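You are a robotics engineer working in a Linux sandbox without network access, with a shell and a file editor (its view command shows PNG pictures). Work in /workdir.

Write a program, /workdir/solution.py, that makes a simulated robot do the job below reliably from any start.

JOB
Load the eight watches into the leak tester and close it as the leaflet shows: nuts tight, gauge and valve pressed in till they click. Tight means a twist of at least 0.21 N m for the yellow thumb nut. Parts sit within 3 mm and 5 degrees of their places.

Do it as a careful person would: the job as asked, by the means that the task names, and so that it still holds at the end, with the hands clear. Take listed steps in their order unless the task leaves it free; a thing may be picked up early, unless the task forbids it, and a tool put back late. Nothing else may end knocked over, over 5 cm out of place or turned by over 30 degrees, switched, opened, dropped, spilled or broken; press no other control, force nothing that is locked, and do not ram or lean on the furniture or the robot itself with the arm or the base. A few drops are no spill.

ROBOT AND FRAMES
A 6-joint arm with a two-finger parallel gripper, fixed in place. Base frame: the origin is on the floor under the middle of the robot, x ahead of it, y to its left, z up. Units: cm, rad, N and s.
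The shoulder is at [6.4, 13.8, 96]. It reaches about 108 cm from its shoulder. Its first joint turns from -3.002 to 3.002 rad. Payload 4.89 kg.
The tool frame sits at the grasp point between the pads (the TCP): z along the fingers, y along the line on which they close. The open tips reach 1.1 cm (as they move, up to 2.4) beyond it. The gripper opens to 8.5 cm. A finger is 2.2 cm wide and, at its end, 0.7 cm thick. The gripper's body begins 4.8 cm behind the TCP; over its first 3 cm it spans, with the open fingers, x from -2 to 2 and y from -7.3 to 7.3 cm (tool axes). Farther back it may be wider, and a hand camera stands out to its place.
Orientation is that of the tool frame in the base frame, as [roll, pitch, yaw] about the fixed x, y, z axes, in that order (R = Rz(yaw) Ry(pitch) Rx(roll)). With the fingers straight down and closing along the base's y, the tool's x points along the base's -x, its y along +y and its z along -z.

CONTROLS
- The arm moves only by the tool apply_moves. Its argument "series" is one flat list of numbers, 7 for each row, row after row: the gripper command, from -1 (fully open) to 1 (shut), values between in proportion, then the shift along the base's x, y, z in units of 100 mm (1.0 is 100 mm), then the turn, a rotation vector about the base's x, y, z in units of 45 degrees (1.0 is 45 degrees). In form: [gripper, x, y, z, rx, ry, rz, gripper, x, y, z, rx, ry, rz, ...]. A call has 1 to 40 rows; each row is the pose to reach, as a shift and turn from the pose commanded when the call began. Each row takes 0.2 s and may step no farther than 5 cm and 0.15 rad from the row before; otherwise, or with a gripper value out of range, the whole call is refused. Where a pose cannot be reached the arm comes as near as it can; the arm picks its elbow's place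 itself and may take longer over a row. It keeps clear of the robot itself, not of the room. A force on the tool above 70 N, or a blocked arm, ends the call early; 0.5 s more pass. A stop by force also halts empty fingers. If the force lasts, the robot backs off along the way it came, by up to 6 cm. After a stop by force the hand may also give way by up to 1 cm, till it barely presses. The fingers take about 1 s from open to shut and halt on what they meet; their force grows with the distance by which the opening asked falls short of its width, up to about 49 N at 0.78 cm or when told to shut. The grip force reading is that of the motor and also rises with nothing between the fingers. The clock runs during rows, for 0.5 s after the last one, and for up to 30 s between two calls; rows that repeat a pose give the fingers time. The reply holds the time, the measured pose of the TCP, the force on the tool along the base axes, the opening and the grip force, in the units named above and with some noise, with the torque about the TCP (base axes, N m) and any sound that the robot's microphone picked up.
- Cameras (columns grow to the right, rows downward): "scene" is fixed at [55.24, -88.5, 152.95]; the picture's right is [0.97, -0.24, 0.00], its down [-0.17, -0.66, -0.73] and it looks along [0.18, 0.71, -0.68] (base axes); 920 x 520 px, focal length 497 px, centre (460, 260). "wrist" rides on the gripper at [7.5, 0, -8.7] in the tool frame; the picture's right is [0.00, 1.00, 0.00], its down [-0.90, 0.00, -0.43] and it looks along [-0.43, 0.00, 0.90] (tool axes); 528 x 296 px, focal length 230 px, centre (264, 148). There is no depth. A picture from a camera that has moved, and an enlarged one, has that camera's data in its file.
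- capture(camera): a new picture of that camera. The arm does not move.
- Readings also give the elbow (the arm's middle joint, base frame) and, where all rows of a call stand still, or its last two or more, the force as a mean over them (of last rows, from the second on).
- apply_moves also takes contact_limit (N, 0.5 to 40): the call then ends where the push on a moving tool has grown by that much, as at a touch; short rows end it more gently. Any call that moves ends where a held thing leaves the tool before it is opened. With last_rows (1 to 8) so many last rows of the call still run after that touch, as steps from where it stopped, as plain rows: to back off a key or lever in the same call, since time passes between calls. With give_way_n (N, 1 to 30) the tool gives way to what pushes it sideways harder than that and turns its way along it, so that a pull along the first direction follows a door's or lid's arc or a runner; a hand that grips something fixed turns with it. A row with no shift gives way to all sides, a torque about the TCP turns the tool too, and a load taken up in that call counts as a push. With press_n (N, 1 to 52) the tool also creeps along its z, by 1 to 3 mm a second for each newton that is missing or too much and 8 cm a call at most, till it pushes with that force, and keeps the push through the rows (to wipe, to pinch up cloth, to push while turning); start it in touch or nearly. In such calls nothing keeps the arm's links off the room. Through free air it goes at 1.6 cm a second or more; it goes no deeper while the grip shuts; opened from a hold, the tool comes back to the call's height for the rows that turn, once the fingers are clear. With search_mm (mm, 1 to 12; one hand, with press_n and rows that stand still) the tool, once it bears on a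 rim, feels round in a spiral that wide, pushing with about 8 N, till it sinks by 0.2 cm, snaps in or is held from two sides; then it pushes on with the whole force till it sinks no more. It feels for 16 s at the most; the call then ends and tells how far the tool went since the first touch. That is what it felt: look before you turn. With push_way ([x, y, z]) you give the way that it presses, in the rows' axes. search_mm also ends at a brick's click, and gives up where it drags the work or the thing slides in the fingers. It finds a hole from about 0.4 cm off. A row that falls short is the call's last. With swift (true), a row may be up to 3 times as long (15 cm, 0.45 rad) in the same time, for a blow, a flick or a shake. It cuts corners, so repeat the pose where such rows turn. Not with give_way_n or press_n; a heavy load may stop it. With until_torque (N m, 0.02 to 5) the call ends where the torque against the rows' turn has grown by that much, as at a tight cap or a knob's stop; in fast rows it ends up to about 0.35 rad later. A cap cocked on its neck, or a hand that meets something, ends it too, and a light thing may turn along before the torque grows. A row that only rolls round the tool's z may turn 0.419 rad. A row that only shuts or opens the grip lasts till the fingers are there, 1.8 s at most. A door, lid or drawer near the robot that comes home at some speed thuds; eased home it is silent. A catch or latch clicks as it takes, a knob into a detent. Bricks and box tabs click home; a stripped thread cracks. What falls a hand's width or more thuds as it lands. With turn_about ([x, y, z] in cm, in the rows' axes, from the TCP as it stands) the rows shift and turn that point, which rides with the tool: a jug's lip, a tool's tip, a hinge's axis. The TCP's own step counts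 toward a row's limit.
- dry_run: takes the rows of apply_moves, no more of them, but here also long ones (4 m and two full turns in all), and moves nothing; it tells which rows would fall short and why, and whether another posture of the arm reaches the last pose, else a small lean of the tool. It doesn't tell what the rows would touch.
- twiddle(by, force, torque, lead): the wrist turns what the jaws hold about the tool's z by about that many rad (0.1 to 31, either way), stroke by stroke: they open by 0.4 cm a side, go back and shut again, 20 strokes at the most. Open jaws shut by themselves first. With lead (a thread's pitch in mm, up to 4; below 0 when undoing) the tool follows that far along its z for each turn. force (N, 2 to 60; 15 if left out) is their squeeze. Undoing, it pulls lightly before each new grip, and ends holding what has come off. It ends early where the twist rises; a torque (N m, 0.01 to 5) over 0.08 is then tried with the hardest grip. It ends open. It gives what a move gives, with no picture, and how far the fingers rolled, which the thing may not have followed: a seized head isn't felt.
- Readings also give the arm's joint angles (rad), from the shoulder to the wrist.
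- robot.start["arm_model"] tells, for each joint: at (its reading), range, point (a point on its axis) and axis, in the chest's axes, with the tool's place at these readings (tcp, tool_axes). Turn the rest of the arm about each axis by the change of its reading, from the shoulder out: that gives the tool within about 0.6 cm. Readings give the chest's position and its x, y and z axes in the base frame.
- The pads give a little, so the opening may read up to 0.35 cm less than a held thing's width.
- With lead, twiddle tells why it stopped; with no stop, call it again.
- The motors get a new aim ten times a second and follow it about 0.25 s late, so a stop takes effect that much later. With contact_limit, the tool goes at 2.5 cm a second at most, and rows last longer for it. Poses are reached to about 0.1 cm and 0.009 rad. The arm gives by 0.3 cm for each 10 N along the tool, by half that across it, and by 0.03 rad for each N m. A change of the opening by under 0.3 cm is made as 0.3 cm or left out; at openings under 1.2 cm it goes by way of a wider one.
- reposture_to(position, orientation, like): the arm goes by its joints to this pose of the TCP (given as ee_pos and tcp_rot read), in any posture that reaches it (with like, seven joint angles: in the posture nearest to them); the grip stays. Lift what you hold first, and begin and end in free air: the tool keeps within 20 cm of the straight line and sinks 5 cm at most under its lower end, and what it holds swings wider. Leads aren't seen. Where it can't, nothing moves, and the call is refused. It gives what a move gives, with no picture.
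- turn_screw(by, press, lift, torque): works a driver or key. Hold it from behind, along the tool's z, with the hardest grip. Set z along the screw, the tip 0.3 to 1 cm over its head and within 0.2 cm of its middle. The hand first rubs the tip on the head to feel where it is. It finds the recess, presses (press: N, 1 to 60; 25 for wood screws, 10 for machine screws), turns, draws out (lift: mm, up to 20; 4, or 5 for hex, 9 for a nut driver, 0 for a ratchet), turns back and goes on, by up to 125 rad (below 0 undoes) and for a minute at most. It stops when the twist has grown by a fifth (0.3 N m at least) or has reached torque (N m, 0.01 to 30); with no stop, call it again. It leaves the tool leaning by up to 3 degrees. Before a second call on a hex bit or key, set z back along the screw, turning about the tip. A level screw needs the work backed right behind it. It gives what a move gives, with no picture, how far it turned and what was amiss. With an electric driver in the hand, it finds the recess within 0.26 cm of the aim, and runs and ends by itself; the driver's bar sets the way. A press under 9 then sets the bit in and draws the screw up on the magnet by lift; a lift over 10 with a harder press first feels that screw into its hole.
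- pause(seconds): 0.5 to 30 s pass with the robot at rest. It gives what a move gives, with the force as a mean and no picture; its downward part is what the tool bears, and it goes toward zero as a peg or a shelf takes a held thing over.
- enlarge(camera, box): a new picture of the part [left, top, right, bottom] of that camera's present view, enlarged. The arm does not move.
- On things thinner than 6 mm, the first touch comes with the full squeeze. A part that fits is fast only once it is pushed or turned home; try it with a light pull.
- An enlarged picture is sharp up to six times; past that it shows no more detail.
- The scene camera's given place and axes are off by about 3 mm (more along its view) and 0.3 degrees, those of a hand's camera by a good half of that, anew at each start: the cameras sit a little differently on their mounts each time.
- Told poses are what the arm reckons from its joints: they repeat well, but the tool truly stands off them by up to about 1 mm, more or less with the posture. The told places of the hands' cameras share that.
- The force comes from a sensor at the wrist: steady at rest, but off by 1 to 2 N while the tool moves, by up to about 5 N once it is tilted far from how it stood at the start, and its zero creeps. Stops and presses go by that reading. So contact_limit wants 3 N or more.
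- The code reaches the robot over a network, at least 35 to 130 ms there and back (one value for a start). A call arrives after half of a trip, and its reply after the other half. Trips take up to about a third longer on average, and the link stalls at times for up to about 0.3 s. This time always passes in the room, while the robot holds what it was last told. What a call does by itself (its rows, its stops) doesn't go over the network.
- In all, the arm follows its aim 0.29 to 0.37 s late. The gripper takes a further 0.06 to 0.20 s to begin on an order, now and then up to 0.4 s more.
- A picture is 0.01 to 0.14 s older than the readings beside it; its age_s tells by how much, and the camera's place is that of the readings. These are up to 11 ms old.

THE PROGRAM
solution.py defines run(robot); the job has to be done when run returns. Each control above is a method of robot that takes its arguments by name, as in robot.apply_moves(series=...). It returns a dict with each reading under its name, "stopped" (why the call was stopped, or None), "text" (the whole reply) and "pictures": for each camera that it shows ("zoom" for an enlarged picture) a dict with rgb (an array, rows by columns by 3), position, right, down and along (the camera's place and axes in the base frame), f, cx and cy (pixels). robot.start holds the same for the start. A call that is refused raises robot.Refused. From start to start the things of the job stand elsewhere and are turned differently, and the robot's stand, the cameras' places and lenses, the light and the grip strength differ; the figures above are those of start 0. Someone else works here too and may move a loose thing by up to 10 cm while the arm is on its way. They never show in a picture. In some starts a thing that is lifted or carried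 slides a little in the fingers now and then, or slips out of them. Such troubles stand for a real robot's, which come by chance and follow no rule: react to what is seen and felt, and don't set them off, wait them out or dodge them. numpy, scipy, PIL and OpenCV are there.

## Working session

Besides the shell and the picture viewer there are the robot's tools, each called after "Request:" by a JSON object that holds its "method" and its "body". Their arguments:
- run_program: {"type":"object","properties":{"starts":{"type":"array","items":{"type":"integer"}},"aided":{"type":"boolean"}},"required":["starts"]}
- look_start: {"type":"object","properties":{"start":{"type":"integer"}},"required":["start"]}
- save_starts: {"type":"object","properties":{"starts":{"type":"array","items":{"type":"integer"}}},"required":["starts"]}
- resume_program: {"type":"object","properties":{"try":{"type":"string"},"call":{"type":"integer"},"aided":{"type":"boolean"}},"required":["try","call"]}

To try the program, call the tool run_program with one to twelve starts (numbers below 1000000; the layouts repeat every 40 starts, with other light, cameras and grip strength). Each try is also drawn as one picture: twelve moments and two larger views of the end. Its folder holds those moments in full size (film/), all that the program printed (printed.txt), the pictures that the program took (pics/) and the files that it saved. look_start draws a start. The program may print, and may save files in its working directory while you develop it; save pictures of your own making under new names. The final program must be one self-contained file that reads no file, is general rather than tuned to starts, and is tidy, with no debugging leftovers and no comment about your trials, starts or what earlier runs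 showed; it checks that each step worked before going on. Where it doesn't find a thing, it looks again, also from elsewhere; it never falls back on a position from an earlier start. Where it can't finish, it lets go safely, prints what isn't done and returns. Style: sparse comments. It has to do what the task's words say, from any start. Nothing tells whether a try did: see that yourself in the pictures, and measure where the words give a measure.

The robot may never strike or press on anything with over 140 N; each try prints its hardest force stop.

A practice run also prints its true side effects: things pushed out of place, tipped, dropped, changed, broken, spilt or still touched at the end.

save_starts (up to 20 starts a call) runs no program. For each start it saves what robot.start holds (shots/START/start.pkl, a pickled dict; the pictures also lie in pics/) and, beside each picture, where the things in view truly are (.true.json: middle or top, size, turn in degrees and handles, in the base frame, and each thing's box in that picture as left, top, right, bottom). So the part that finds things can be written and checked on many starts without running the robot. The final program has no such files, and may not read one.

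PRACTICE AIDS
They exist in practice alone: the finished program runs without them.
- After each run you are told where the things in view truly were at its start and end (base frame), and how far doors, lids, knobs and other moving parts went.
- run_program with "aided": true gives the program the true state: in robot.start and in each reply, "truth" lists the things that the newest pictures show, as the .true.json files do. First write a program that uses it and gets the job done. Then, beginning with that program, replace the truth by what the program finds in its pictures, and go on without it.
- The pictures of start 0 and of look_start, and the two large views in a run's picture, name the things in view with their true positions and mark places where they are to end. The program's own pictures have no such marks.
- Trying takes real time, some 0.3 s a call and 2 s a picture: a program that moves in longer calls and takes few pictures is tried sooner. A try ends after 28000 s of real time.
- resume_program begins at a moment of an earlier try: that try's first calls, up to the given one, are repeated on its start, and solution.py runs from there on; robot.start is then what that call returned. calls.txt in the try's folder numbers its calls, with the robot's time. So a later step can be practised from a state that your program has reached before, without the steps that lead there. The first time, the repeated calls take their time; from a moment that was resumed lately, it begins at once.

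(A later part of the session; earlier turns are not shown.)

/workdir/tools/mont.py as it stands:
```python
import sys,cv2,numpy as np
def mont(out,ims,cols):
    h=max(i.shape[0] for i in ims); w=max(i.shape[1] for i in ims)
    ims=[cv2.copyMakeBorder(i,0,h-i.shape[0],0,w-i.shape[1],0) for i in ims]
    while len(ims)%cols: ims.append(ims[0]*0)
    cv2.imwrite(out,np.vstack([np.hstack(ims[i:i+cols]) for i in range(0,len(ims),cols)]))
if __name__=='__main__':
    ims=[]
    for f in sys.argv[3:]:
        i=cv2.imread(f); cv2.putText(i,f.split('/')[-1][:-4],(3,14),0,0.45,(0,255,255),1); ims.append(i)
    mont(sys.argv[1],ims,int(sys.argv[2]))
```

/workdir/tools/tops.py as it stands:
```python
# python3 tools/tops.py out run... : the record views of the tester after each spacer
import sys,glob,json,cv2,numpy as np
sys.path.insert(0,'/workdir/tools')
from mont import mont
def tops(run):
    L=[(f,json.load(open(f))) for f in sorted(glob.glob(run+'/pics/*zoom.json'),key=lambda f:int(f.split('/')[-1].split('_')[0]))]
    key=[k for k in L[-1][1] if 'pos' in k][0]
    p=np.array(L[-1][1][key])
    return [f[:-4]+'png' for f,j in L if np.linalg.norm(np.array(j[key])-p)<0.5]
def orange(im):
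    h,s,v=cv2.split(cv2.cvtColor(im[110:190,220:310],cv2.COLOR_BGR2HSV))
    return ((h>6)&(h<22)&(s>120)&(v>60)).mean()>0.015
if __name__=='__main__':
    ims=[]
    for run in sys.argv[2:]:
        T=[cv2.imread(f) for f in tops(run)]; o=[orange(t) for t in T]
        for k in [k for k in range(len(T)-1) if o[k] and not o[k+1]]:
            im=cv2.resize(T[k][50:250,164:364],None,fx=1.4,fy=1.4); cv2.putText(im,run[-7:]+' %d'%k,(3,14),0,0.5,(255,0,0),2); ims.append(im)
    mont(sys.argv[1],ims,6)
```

Request:
{"method": "run_program", "body": {"starts": [440,442,443,447,450,451,455,457,460,462,463,468]}}

```text
start 440: the program ran to its end; ended at 1582 s after 571 calls; force stops 0; side effects: none; picture: runs/053_start440/film.png
truly, at the start (base frame, cm): red sealing ring middle [96.0, 37.1, 75.5], turned -9.0 degrees; clear pressure barrel middle [94.7, 15.5, 77.5], turned 153.0 degrees; blue pressure lid middle [91.9, -37.6, 75.7], turned 172.0 degrees; carousel disc middle [73.4, 44.2, 74.8], turned -125.0 degrees; orange spacer middle [73.2, 15.7, 74.6], turned 2.0 degrees; sealed grey watch middle [84.3, -19.6, 74.5], turned 155.0 degrees; sealed grey watch middle [67.6, -18.9, 74.5], turned -157.0 degrees; sealed grey watch middle [66.9, -36.7, 74.5], turned -93.0 degrees; sealed grey watch middle [75.1, -26.3, 74.5], turned -25.0 degrees; carousel disc middle [72.8, 25.7, 74.8], turned 83.0 degrees; orange spacer middle [65.4, 14.0, 74.6], turned 60.0 degrees; sealed grey watch middle [75.5, -17.9, 74.5], turned -101.0 degrees; sealed grey watch middle [68.4, -46.1, 74.5], turned 172.0 degrees; sealed grey watch middle [68.1, -52.6, 74.5], turned 162.0 degrees; sealed grey watch middle [76.5, -40.8, 74.5], turned -72.0 degrees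; yellow thumb nut middle [86.5, -58.1, 74.9], turned 74.0 degrees
truly, at the end (base frame, cm): red sealing ring middle [86.0, -3.6, 75.8], turned 35.0 degrees; clear pressure barrel middle [86.0, -3.5, 79.6], turned 129.0 degrees; blue pressure lid middle [85.3, -4.8, 84.3], turned 150.0 degrees; carousel disc middle [86.0, -3.5, 80.4], turned -179.0 degrees; carousel disc middle [86.1, -3.5, 77.6], turned 90.0 degrees; yellow thumb nut middle [81.4, -11.5, 84.8], turned 94.0 degrees; yellow thumb nut middle [95.2, -3.5, 84.8], turned -112.0 degrees; yellow thumb nut middle [81.4, 4.5, 84.8], turned 169.0 degrees; pressure gauge middle [86.1, -3.5, 86.9], turned 170.0 degrees; red relief valve middle [76.2, -12.0, 77.9], turned 147.0 degrees; fitting holder middle [68.7, -8.9, 74.9], turned -91.0 degrees; leaflet middle [118.3, -1.4, 87.3], turned -90.0 degrees

start 442: the program ran to its end; ended at 1539 s after 513 calls; force stops 0; side effects: none; picture: runs/053_start442/film.png
truly, at the start (base frame, cm): red sealing ring middle [76.9, 48.9, 75.5], turned -4.0 degrees; clear pressure barrel middle [81.0, 28.2, 77.5], turned 169.0 degrees; blue pressure lid middle [80.1, -23.0, 75.7], turned -104.0 degrees; carousel disc middle [58.9, 52.2, 74.8], turned 164.0 degrees; orange spacer middle [57.5, 11.2, 74.6], turned -33.0 degrees; sealed grey watch middle [58.1, -10.6, 74.5], turned -132.0 degrees; sealed grey watch middle [55.0, -17.1, 74.5], turned -22.0 degrees; sealed grey watch middle [53.7, -27.9, 74.5], turned -12.0 degrees; sealed grey watch middle [80.6, -39.8, 74.5], turned 136.0 degrees; carousel disc middle [58.6, 28.8, 74.8], turned -140.0 degrees; orange spacer middle [50.1, 9.4, 74.6], turned 110.0 degrees; sealed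 grey watch middle [61.0, -16.4, 74.5], turned 89.0 degrees; sealed grey watch middle [54.1, -43.5, 74.5], turned -166.0 degrees; sealed grey watch middle [62.5, -23.5, 74.5], turned -89.0 degrees; sealed grey watch middle [61.6, -35.2, 74.5], turned -111.0 degrees; yellow thumb nut middle [49.4, -17.5, 74.9], turned 3.0 degrees
truly, at the end (base frame, cm): red sealing ring middle [71.0, 6.6, 75.8], turned -30.0 degrees; clear pressure barrel middle [71.0, 6.5, 79.6], turned 152.0 degrees; blue pressure lid middle [72.5, 6.5, 84.3], turned -90.0 degrees; carousel disc middle [71.0, 6.5, 77.6], turned 90.0 degrees; sealed grey watch middle [67.1, 6.5, 80.5], turned -180.0 degrees; carousel disc middle [71.0, 6.5, 80.4], turned -180.0 degrees; sealed grey watch middle [67.1, 6.6, 77.7], turned -180.0 degrees; yellow thumb nut middle [66.4, 14.5, 84.8], turned 52.0 degrees; yellow thumb nut middle [80.2, 6.5, 84.8], turned 153.0 degrees; yellow thumb nut middle [66.4, -1.5, 84.8], turned -57.0 degrees; pressure gauge middle [71.0, 6.5, 86.9], turned 135.0 degrees; red relief valve middle [61.2, -2.0, 77.9], turned 174.0 degrees; fitting holder middle [52.5, 0.5, 74.9], turned -90.0 degrees; leaflet middle [102.5, 12.8, 87.3], turned -87.0 degrees

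start 443: the program ran to its end; ended at 1441 s after 512 calls; force stops 0; side effects: none; picture: runs/053_start443/film.png
truly, at the start (base frame, cm): red sealing ring middle [80.1, 22.8, 75.5], turned -15.0 degrees; clear pressure barrel middle [82.8, -0.1, 77.5], turned -67.0 degrees; blue pressure lid middle [76.7, -45.1, 75.7], turned 117.0 degrees; carousel disc middle [61.0, 28.6, 74.8], turned 91.0 degrees; orange spacer middle [49.6, -15.5, 74.6], turned -10.0 degrees; sealed grey watch middle [53.6, -35.4, 74.5], turned -23.0 degrees; sealed grey watch middle [57.6, -62.1, 74.5], turned 119.0 degrees; sealed grey watch middle [76.9, -69.9, 74.5], turned -2.0 degrees; sealed grey watch middle [51.3, -68.9, 74.5], turned 48.0 degrees; carousel disc middle [54.9, 7.3, 74.8], turned -105.0 degrees; orange spacer middle [56.5, -16.2, 74.6], turned -71.0 degrees; sealed grey watch middle [49.0, -48.1, 74.5], turned 157.0 degrees; sealed grey watch middle [49.2, -6.9, 74.5], turned -16.0 degrees; sealed grey watch middle [60.2, -42.5, 74.5], turned -170.0 degrees; sealed grey watch middle [59.7, -52.0, 74.5], turned -117.0 degrees; yellow thumb nut middle [50.1, -63.1, 74.9], turned 178.0 degrees
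truly, at the end (base frame, cm): red sealing ring middle [71.0, -18.4, 75.8], turned -44.0 degrees; clear pressure barrel middle [71.0, -18.5, 79.6], turned -88.0 degrees; blue pressure lid middle [70.3, -19.9, 84.3], turned 150.0 degrees; carousel disc middle [71.0, -18.5, 80.4], turned 90.0 degrees; carousel disc middle [71.0, -18.5, 77.6], turned -90.0 degrees; yellow thumb nut middle [66.4, -26.5, 84.8], turned 172.0 degrees; yellow thumb nut middle [66.4, -10.5, 84.8], turned 154.0 degrees; yellow thumb nut middle [80.2, -18.5, 84.8], turned -152.0 degrees; pressure gauge middle [71.0, -18.5, 86.9], turned 168.0 degrees; red relief valve middle [61.2, -27.0, 77.9], turned -144.0 degrees; fitting holder middle [52.5, -24.5, 74.9], turned -90.0 degrees; leaflet middle [105.0, -20.2, 87.3], turned -87.0 degrees

start 447: the program ran to its end; ended at 1713 s after 594 calls; force stops 0; side effects: none; picture: runs/053_start447/film.png
truly, at the start (base frame, cm): red sealing ring middle [84.9, 36.0, 75.5], turned -14.0 degrees; clear pressure barrel middle [83.7, 11.2, 77.5], turned 60.0 degrees; blue pressure lid middle [87.7, -37.4, 75.7], turned -86.0 degrees; carousel disc middle [61.0, 34.0, 74.8], turned -81.0 degrees; orange spacer middle [57.3, 1.8, 74.6], turned -100.0 degrees; sealed grey watch middle [62.3, -50.5, 74.5], turned 146.0 degrees; sealed grey watch middle [82.4, -52.1, 74.5], turned -139.0 degrees; sealed grey watch middle [56.6, -31.8, 74.5], turned 167.0 degrees; sealed grey watch middle [73.4, -45.2, 74.5], turned -171.0 degrees; carousel disc middle [62.9, 15.2, 74.8], turned -103.0 degrees; orange spacer middle [60.2, -3.9, 74.6], turned 104.0 degrees; sealed grey watch middle [61.8, -23.5, 74.5], turned -93.0 degrees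; sealed grey watch middle [64.1, -38.6, 74.5], turned 133.0 degrees; sealed grey watch middle [73.1, -24.6, 74.5], turned -69.0 degrees; sealed grey watch middle [71.5, -39.0, 74.5], turned -76.0 degrees; yellow thumb nut middle [69.6, -60.6, 74.9], turned -170.0 degrees
truly, at the end (base frame, cm): red sealing ring middle [76.0, -8.6, 75.8], turned -41.0 degrees; clear pressure barrel middle [76.0, -8.5, 79.6], turned 43.0 degrees; blue pressure lid middle [77.5, -8.4, 84.3], turned -90.0 degrees; carousel disc middle [76.0, -8.5, 77.6], turned -89.0 degrees; carousel disc middle [75.9, -8.5, 80.4], turned -90.0 degrees; yellow thumb nut middle [71.4, -0.5, 84.8], turned -121.0 degrees; yellow thumb nut middle [71.4, -16.5, 84.8], turned -60.0 degrees; yellow thumb nut middle [85.2, -8.5, 84.8], turned -7.0 degrees; pressure gauge middle [76.0, -8.4, 86.9], turned 158.0 degrees; red relief valve middle [66.2, -17.0, 77.9], turned 144.0 degrees; fitting holder middle [57.5, -14.5, 74.9], turned -90.0 degrees; leaflet middle [108.5, -2.3, 87.3], turned -97.0 degrees
A watch slipped out of the fingers.

start 450: the program ran to its end; ended at 1500 s after 545 calls; force stops 0; side effects: none; picture: runs/053_start450/film.png
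truly, at the start (base frame, cm): red sealing ring middle [86.5, 33.7, 75.5], turned 15.0 degrees; clear pressure barrel middle [88.3, 11.3, 77.5], turned -100.0 degrees; blue pressure lid middle [81.1, -38.9, 75.7], turned 172.0 degrees; carousel disc middle [62.7, 40.1, 74.8], turned 134.0 degrees; orange spacer middle [57.8, 3.6, 74.6], turned 163.0 degrees; sealed grey watch middle [81.4, -23.5, 74.5], turned 114.0 degrees; sealed grey watch middle [57.1, -24.1, 74.5], turned -126.0 degrees; sealed grey watch middle [54.9, -39.1, 74.5], turned -81.0 degrees; sealed grey watch middle [53.5, -45.2, 74.5], turned 61.0 degrees; carousel disc middle [63.4, 16.8, 74.8], turned -91.0 degrees; orange spacer middle [55.4, -2.5, 74.6], turned 6.0 degrees; sealed grey watch middle [64.4, -25.3, 74.5], turned -82.0 degrees; sealed grey watch middle [54.4, -52.2, 74.5], turned -49.0 degrees; sealed grey watch middle [62.2, -38.5, 74.5], turned -170.0 degrees; sealed grey watch middle [62.9, -44.9, 74.5], turned -87.0 degrees; yellow thumb nut middle [69.8, -56.4, 74.9], turned 33.0 degrees
truly, at the end (base frame, cm): red sealing ring middle [76.0, -8.4, 75.8], turned -14.0 degrees; clear pressure barrel middle [76.0, -8.5, 79.6], turned -111.0 degrees; blue pressure lid middle [75.2, -9.9, 84.3], turned 150.0 degrees; carousel disc middle [76.0, -8.5, 77.6], turned 90.0 degrees; carousel disc middle [76.0, -8.5, 80.4], turned -93.0 degrees; yellow thumb nut middle [71.4, -0.5, 84.8], turned 70.0 degrees; yellow thumb nut middle [71.4, -16.5, 84.8], turned -80.0 degrees; yellow thumb nut middle [85.2, -8.5, 84.8], turned -123.0 degrees; pressure gauge middle [76.0, -8.6, 86.9], turned 125.0 degrees; red relief valve middle [66.2, -17.0, 77.9], turned 172.0 degrees; fitting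 holder middle [57.5, -14.5, 74.9], turned -90.0 degrees; leaflet middle [108.6, -9.7, 87.3], turned -90.0 degrees

start 451: the program ran to its end; ended at 1511 s after 547 calls; force stops 0; side effects: none; picture: runs/053_start451/film.png
truly, at the start (base frame, cm): red sealing ring middle [77.1, 21.9, 75.5], turned 1.0 degrees; clear pressure barrel middle [87.3, -2.1, 77.5], turned 14.0 degrees; blue pressure lid middle [85.5, -50.2, 75.7], turned 163.0 degrees; carousel disc middle [59.7, 25.7, 74.8], turned 2.0 degrees; orange spacer middle [59.6, -19.0, 74.6], turned 104.0 degrees; sealed grey watch middle [54.5, -40.1, 74.5], turned -62.0 degrees; sealed grey watch middle [59.1, -47.4, 74.5], turned -99.0 degrees; sealed grey watch middle [58.1, -56.4, 74.5], turned 26.0 degrees; sealed grey watch middle [56.9, -78.7, 74.5], turned 70.0 degrees; carousel disc middle [65.3, -1.6, 74.8], turned -112.0 degrees; orange spacer middle [54.4, -17.9, 74.6], turned -34.0 degrees; sealed grey watch middle [63.8, -38.9, 74.5], turned 35.0 degrees; sealed grey watch middle [67.6, -46.2, 74.5], turned -135.0 degrees; sealed grey watch middle [69.3, -52.3, 74.5], turned -80.0 degrees; sealed grey watch middle [75.6, -65.9, 74.5], turned -127.0 degrees; yellow thumb nut middle [66.6, -60.9, 74.9], turned 172.0 degrees
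truly, at the end (base frame, cm): red sealing ring middle [76.0, -23.4, 75.8], turned -43.0 degrees; clear pressure barrel middle [76.0, -23.5, 79.6], turned -16.0 degrees; blue pressure lid middle [75.3, -24.9, 84.3], turned 150.0 degrees; carousel disc middle [76.0, -23.5, 80.4], turned -1.0 degrees; sealed grey watch middle [76.1, -19.5, 80.5], turned 90.0 degrees; carousel disc middle [76.0, -23.5, 77.6], turned -90.0 degrees; sealed grey watch middle [72.1, -23.5, 77.7], turned 180.0 degrees; sealed grey watch middle [76.0, -19.6, 77.7], turned 90.0 degrees; yellow thumb nut middle [85.2, -23.5, 84.8], turned -151.0 degrees; yellow thumb nut middle [71.4, -31.5, 84.8], turned -123.0 degrees; yellow thumb nut middle [71.4, -15.5, 84.8], turned 110.0 degrees; pressure gauge middle [76.0, -23.5, 86.9], turned 74.0 degrees; red relief valve middle [66.2, -32.0, 77.9], turned -128.0 degrees; fitting holder middle [57.5, -29.5, 74.9], turned -90.0 degrees; leaflet middle [109.0, -22.9, 87.3], turned -89.0 degrees

start 455: the program ran to its end; ended at 1645 s after 593 calls; force stops 0; side effects: none; picture: runs/053_start455/film.png
truly, at the start (base frame, cm): red sealing ring middle [73.7, 30.5, 75.5], turned -2.0 degrees; clear pressure barrel middle [74.8, 9.1, 77.5], turned -5.0 degrees; blue pressure lid middle [78.4, -36.9, 75.7], turned 7.0 degrees; carousel disc middle [56.2, 24.8, 74.8], turned -86.0 degrees; orange spacer middle [63.5, -0.8, 74.6], turned -72.0 degrees; sealed grey watch middle [54.2, -5.2, 74.5], turned -49.0 degrees; sealed grey watch middle [77.6, -53.8, 74.5], turned -169.0 degrees; sealed grey watch middle [66.7, -51.9, 74.5], turned -95.0 degrees; sealed grey watch middle [50.5, -39.5, 74.5], turned 42.0 degrees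; carousel disc middle [53.1, 9.5, 74.8], turned 177.0 degrees; orange spacer middle [47.4, -17.7, 74.6], turned -61.0 degrees; sealed grey watch middle [61.6, -31.7, 74.5], turned -14.0 degrees; sealed grey watch middle [58.3, -38.6, 74.5], turned -80.0 degrees; sealed grey watch middle [63.1, -59.5, 74.5], turned -1.0 degrees; sealed grey watch middle [56.1, -49.3, 74.5], turned -92.0 degrees; yellow thumb nut middle [50.3, -53.3, 74.9], turned -155.0 degrees
truly, at the end (base frame, cm): red sealing ring middle [71.0, -13.4, 75.8], turned -30.0 degrees; clear pressure barrel middle [71.0, -13.5, 79.6], turned -14.0 degrees; blue pressure lid middle [70.3, -12.2, 84.3], turned 30.0 degrees; carousel disc middle [71.0, -13.5, 77.6], turned -90.0 degrees; sealed grey watch middle [71.0, -9.6, 77.7], turned 90.0 degrees; carousel disc middle [71.0, -13.4, 80.4], turned -179.0 degrees; yellow thumb nut middle [66.4, -5.5, 84.8], turned -155.0 degrees; yellow thumb nut middle [80.2, -13.5, 84.8], turned 26.0 degrees; yellow thumb nut middle [66.4, -21.5, 84.8], turned 59.0 degrees; pressure gauge middle [71.1, -13.5, 86.9], turned -110.0 degrees; red relief valve middle [61.2, -22.0, 77.9], turned 136.0 degrees; fitting holder middle [52.5, -19.5, 74.9], turned -90.0 degrees; leaflet middle [101.4, -1.9, 87.3], turned -95.0 degrees
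A watch slipped out of the fingers.
A barrel slipped out of the fingers.

start 457: the program ran to its end; ended at 1583 s after 580 calls; force stops 0; side effects: none; picture: runs/053_start457/film.png
truly, at the start (base frame, cm): red sealing ring middle [80.8, 28.9, 75.5], turned 7.0 degrees; clear pressure barrel middle [89.9, 8.4, 77.5], turned -104.0 degrees; blue pressure lid middle [86.5, -39.4, 75.7], turned 5.0 degrees; carousel disc middle [62.8, 29.5, 74.8], turned -83.0 degrees; orange spacer middle [57.5, -9.7, 74.6], turned 115.0 degrees; sealed grey watch middle [54.2, -28.8, 74.5], turned 14.0 degrees; sealed grey watch middle [60.5, -36.9, 74.5], turned -81.0 degrees; sealed grey watch middle [54.8, -39.5, 74.5], turned -84.0 degrees; sealed grey watch middle [62.0, -56.9, 74.5], turned -24.0 degrees; carousel disc middle [63.4, 8.8, 74.8], turned -87.0 degrees; orange spacer middle [62.8, -11.2, 74.6], turned 26.0 degrees; sealed grey watch middle [71.5, -29.8, 74.5], turned -33.0 degrees; sealed grey watch middle [82.7, -65.4, 74.5], turned -161.0 degrees; sealed grey watch middle [63.2, -43.1, 74.5], turned -97.0 degrees; sealed grey watch middle [70.6, -53.4, 74.5], turned -121.0 degrees; yellow thumb nut middle [70.3, -67.9, 74.9], turned 81.0 degrees
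truly, at the end (base frame, cm): red sealing ring middle [76.0, -13.4, 75.8], turned -30.0 degrees; clear pressure barrel middle [76.1, -13.5, 79.6], turned -126.0 degrees; blue pressure lid middle [75.2, -12.1, 84.3], turned 29.0 degrees; carousel disc middle [76.0, -13.5, 77.6], turned -90.0 degrees; sealed grey watch middle [76.1, -17.4, 77.7], turned -90.0 degrees; carousel disc middle [76.0, -13.6, 80.4], turned -90.0 degrees; yellow thumb nut middle [71.4, -21.5, 84.8], turned 51.0 degrees; yellow thumb nut middle [71.4, -5.5, 84.8], turned -102.0 degrees; yellow thumb nut middle [85.2, -13.5, 84.8], turned 103.0 degrees; pressure gauge middle [76.0, -13.5, 86.9], turned 12.0 degrees; red relief valve middle [66.2, -22.0, 77.9], turned 150.0 degrees; fitting holder middle [57.5, -19.5, 74.9], turned -90.0 degrees; leaflet middle [110.9, -14.1, 87.3], turned -90.0 degrees

start 460: the program ran to its end; ended at 1658 s after 604 calls; force stops 0; side effects: none; picture: runs/053_start460/film.png
truly, at the start (base frame, cm): red sealing ring middle [94.6, 17.8, 75.5], turned 21.0 degrees; clear pressure barrel middle [90.9, -4.4, 77.5], turned 133.0 degrees; blue pressure lid middle [89.7, -46.8, 75.7], turned -72.0 degrees; carousel disc middle [69.0, 19.0, 74.8], turned 159.0 degrees; orange spacer middle [65.6, -14.2, 74.6], turned -4.0 degrees; sealed grey watch middle [65.8, -19.6, 74.5], turned -85.0 degrees; sealed grey watch middle [59.3, -44.9, 74.5], turned -116.0 degrees; sealed grey watch middle [79.3, -74.0, 74.5], turned -18.0 degrees; sealed grey watch middle [66.9, -66.8, 74.5], turned 157.0 degrees; carousel disc middle [68.5, -0.2, 74.8], turned -25.0 degrees; orange spacer middle [59.4, -20.4, 74.6], turned 100.0 degrees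; sealed grey watch middle [68.5, -38.9, 74.5], turned -122.0 degrees; sealed grey watch middle [73.1, -45.2, 74.5], turned -179.0 degrees; sealed grey watch middle [67.6, -30.0, 74.5], turned 1.0 degrees; sealed grey watch middle [65.2, -56.3, 74.5], turned -103.0 degrees; yellow thumb nut middle [60.6, -67.8, 74.9], turned 73.0 degrees
truly, at the end (base frame, cm): red sealing ring middle [81.0, -23.5, 75.8], turned -9.0 degrees; clear pressure barrel middle [81.0, -23.5, 79.6], turned 106.0 degrees; blue pressure lid middle [82.5, -23.5, 84.3], turned -90.0 degrees; carousel disc middle [81.0, -23.5, 77.6], turned -180.0 degrees; carousel disc middle [81.0, -23.6, 80.4], turned 0.0 degrees; yellow thumb nut middle [76.4, -31.5, 84.8], turned 107.0 degrees; yellow thumb nut middle [90.2, -23.5, 84.8], turned 167.0 degrees; yellow thumb nut middle [76.4, -15.5, 84.8], turned -61.0 degrees; pressure gauge middle [81.0, -23.5, 86.9], turned 87.0 degrees; red relief valve middle [71.2, -32.0, 77.9], turned 85.0 degrees; fitting holder middle [62.5, -29.5, 74.9], turned -90.0 degrees; leaflet middle [115.0, -20.0, 87.3], turned -87.0 degrees

start 462: the program ran to its end; ended at 1509 s after 553 calls; force stops 0; side effects: none; picture: runs/053_start462/film.png
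truly, at the start (base frame, cm): red sealing ring middle [93.9, 29.0, 75.5], turned 16.0 degrees; clear pressure barrel middle [94.0, 4.8, 77.5], turned -2.0 degrees; blue pressure lid middle [90.0, -47.8, 75.7], turned -89.0 degrees; carousel disc middle [73.3, 35.3, 74.8], turned 166.0 degrees; orange spacer middle [60.3, 0.5, 74.6], turned -100.0 degrees; sealed grey watch middle [64.2, -33.7, 74.5], turned 123.0 degrees; sealed grey watch middle [64.3, -57.8, 74.5], turned -101.0 degrees; sealed grey watch middle [62.9, -45.0, 74.5], turned 21.0 degrees; sealed grey watch middle [74.5, -56.5, 74.5], turned -155.0 degrees; carousel disc middle [73.7, 8.1, 74.8], turned 128.0 degrees; orange spacer middle [61.5, 17.7, 74.6], turned 68.0 degrees; sealed grey watch middle [58.5, -55.6, 74.5], turned -164.0 degrees; sealed grey watch middle [95.4, -27.3, 74.5], turned -72.0 degrees; sealed grey watch middle [69.7, -40.0, 74.5], turned -99.0 degrees; sealed grey watch middle [69.5, -45.2, 74.5], turned -89.0 degrees; yellow thumb nut middle [75.9, -44.0, 74.9], turned 23.0 degrees
truly, at the end (base frame, cm): red sealing ring middle [81.0, -13.5, 75.8], turned -28.0 degrees; clear pressure barrel middle [81.0, -13.5, 79.6], turned -8.0 degrees; blue pressure lid middle [82.5, -13.5, 84.3], turned -90.0 degrees; carousel disc middle [81.0, -13.5, 80.4], turned -179.0 degrees; carousel disc middle [81.0, -13.5, 77.6], turned 90.0 degrees; yellow thumb nut middle [76.4, -5.5, 84.8], turned 42.0 degrees; yellow thumb nut middle [90.2, -13.5, 84.8], turned -6.0 degrees; yellow thumb nut middle [76.4, -21.5, 84.8], turned -99.0 degrees; pressure gauge middle [81.0, -13.5, 86.9], turned 66.0 degrees; red relief valve middle [71.2, -22.0, 77.9], turned -120.0 degrees;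 fitting holder middle [62.5, -19.5, 74.9], turned -90.0 degrees; leaflet middle [114.0, -9.3, 87.3], turned -91.0 degrees

start 463: the program ran to its end; ended at 1483 s after 529 calls; force stops 0; side effects: none; picture: runs/053_start463/film.png
truly, at the start (base frame, cm): red sealing ring middle [78.4, 43.2, 75.5], turned -17.0 degrees; clear pressure barrel middle [78.1, 23.0, 77.5], turned 176.0 degrees; blue pressure lid middle [72.2, -24.8, 75.7], turned -126.0 degrees; carousel disc middle [51.9, 46.4, 74.8], turned -4.0 degrees; orange spacer middle [52.0, 8.5, 74.6], turned 167.0 degrees; sealed grey watch middle [44.4, -14.1, 74.5], turned -155.0 degrees; sealed grey watch middle [51.5, -28.3, 74.5], turned 28.0 degrees; sealed grey watch middle [46.7, -50.9, 74.5], turned 103.0 degrees; sealed grey watch middle [52.9, -49.8, 74.5], turned 14.0 degrees; carousel disc middle [57.9, 23.1, 74.8], turned 91.0 degrees; orange spacer middle [45.7, 7.9, 74.6], turned -81.0 degrees; sealed grey watch middle [51.8, -13.9, 74.5], turned 52.0 degrees; sealed grey watch middle [47.6, -21.6, 74.5], turned -101.0 degrees; sealed grey watch middle [61.3, -54.4, 74.5], turned -122.0 degrees; sealed grey watch middle [54.4, -36.4, 74.5], turned -93.0 degrees; yellow thumb nut middle [45.1, -29.6, 74.9], turned 69.0 degrees
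truly, at the end (base frame, cm): red sealing ring middle [66.0, 1.6, 75.8], turned -46.0 degrees; clear pressure barrel middle [66.0, 1.5, 79.6], turned 154.0 degrees; blue pressure lid middle [67.5, 1.5, 84.3], turned -90.0 degrees; carousel disc middle [66.0, 1.5, 77.6], turned 0.0 degrees; carousel disc middle [66.0, 1.5, 80.4], turned 90.0 degrees; sealed grey watch middle [62.1, 1.5, 77.7], turned -180.0 degrees; yellow thumb nut middle [75.2, 1.5, 84.8], turned 97.0 degrees; yellow thumb nut middle [61.4, 9.5, 84.8], turned 47.0 degrees; yellow thumb nut middle [61.4, -6.5, 84.8], turned 63.0 degrees; pressure gauge middle [65.9, 1.5, 86.9], turned 172.0 degrees; red relief valve middle [56.2, -7.0, 77.9], turned 27.0 degrees; fitting holder middle [47.5, -4.5, 74.9], turned -90.0 degrees; leaflet middle [99.5, 2.4, 87.3], turned -87.0 degrees

start 468: the program ran to its end; ended at 1556 s after 525 calls; force stops 0; side effects: none; picture: runs/053_start468/film.png
truly, at the start (base frame, cm): red sealing ring middle [77.7, 44.9, 75.5], turned -1.0 degrees; clear pressure barrel middle [71.4, 22.7, 77.5], turned 29.0 degrees; blue pressure lid middle [73.8, -22.1, 75.7], turned 31.0 degrees; carousel disc middle [54.5, 49.2, 74.8], turned 156.0 degrees; orange spacer middle [47.5, 13.5, 74.6], turned -2.0 degrees; sealed grey watch middle [54.2, -25.8, 74.5], turned -82.0 degrees; sealed grey watch middle [53.7, -44.7, 74.5], turned 54.0 degrees; sealed grey watch middle [47.3, -47.3, 74.5], turned -165.0 degrees; sealed grey watch middle [45.2, -36.0, 74.5], turned -77.0 degrees; carousel disc middle [51.4, 27.3, 74.8], turned -6.0 degrees; orange spacer middle [46.6, 7.6, 74.6], turned 26.0 degrees; sealed grey watch middle [48.4,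 -13.6, 74.5], turned -95.0 degrees; sealed grey watch middle [80.6, -38.8, 74.5], turned 7.0 degrees; sealed grey watch middle [46.9, -29.2, 74.5], turned -126.0 degrees; sealed grey watch middle [52.0, -37.9, 74.5], turned -91.0 degrees; yellow thumb nut middle [63.9, -43.9, 74.9], turned -44.0 degrees
truly, at the end (base frame, cm): red sealing ring middle [66.0, 1.5, 75.8], turned -31.0 degrees; clear pressure barrel middle [66.0, 1.5, 79.6], turned 13.0 degrees; blue pressure lid middle [65.2, 2.9, 84.3], turned 30.0 degrees; carousel disc middle [66.1, 1.5, 80.4], turned 91.0 degrees; carousel disc middle [66.1, 1.5, 77.6], turned 0.0 degrees; sealed grey watch middle [62.1, 1.4, 77.7], turned 180.0 degrees; yellow thumb nut middle [61.4, 9.5, 84.8], turned 2.0 degrees; yellow thumb nut middle [61.4, -6.5, 84.8], turned -133.0 degrees; yellow thumb nut middle [75.2, 1.5, 84.8], turned 104.0 degrees; pressure gauge middle [66.0, 1.5, 86.9], turned 47.0 degrees; red relief valve middle [56.2, -7.0, 77.9], turned -120.0 degrees; fitting holder middle [47.5, -4.5, 74.9], turned -90.0 degrees; leaflet middle [98.5, 4.8, 87.3], turned -91.0 degrees
```

```bash
cd /workdir; for d in runs/053_*; do echo "$d: $(grep -oE "^(BARRED|DOUBT|STUCK|SETBACK|SLIPPED|PUSHED|FELT|DRAG|SEARCH [a-z]+|not as planned)|RELAY|SLID" $d/log.txt | sort | uniq -c | tr -s ' \n' ' ')"; done; python3 tools/tops.py tmp/a.png runs/053_*
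```

```text
runs/053_start440:  1 DOUBT 2 PUSHED 3 RELAY 1 SEARCH valve 
runs/053_start442:  1 PUSHED 3 SLID 
runs/053_start443:  1 RELAY 3 SLID 
runs/053_start447:  1 DOUBT 2 RELAY 1 SEARCH valve 1 SEARCH watch 3 SLID 1 SLIPPED 
runs/053_start450:  2 RELAY 1 SEARCH valve 1 SLID 1 not as planned 
runs/053_start451:  4 RELAY 
runs/053_start455:  1 DOUBT 1 RELAY 1 SEARCH barrel 2 SEARCH valve 1 SEARCH watch 2 SLID 2 SLIPPED 
runs/053_start457:  1 DOUBT 1 PUSHED 4 RELAY 1 SEARCH gauge 3 SLID 2 not as planned 
runs/053_start460:  1 PUSHED 4 RELAY 1 SEARCH gauge 1 SEARCH valve 2 SLID 
runs/053_start462:  2 DOUBT 1 FELT 1 PUSHED 2 RELAY 2 SLID 
runs/053_start463:  2 RELAY 4 SLID 
runs/053_start468:  1 DOUBT 1 PUSHED 2 RELAY 1 not as planned 
```

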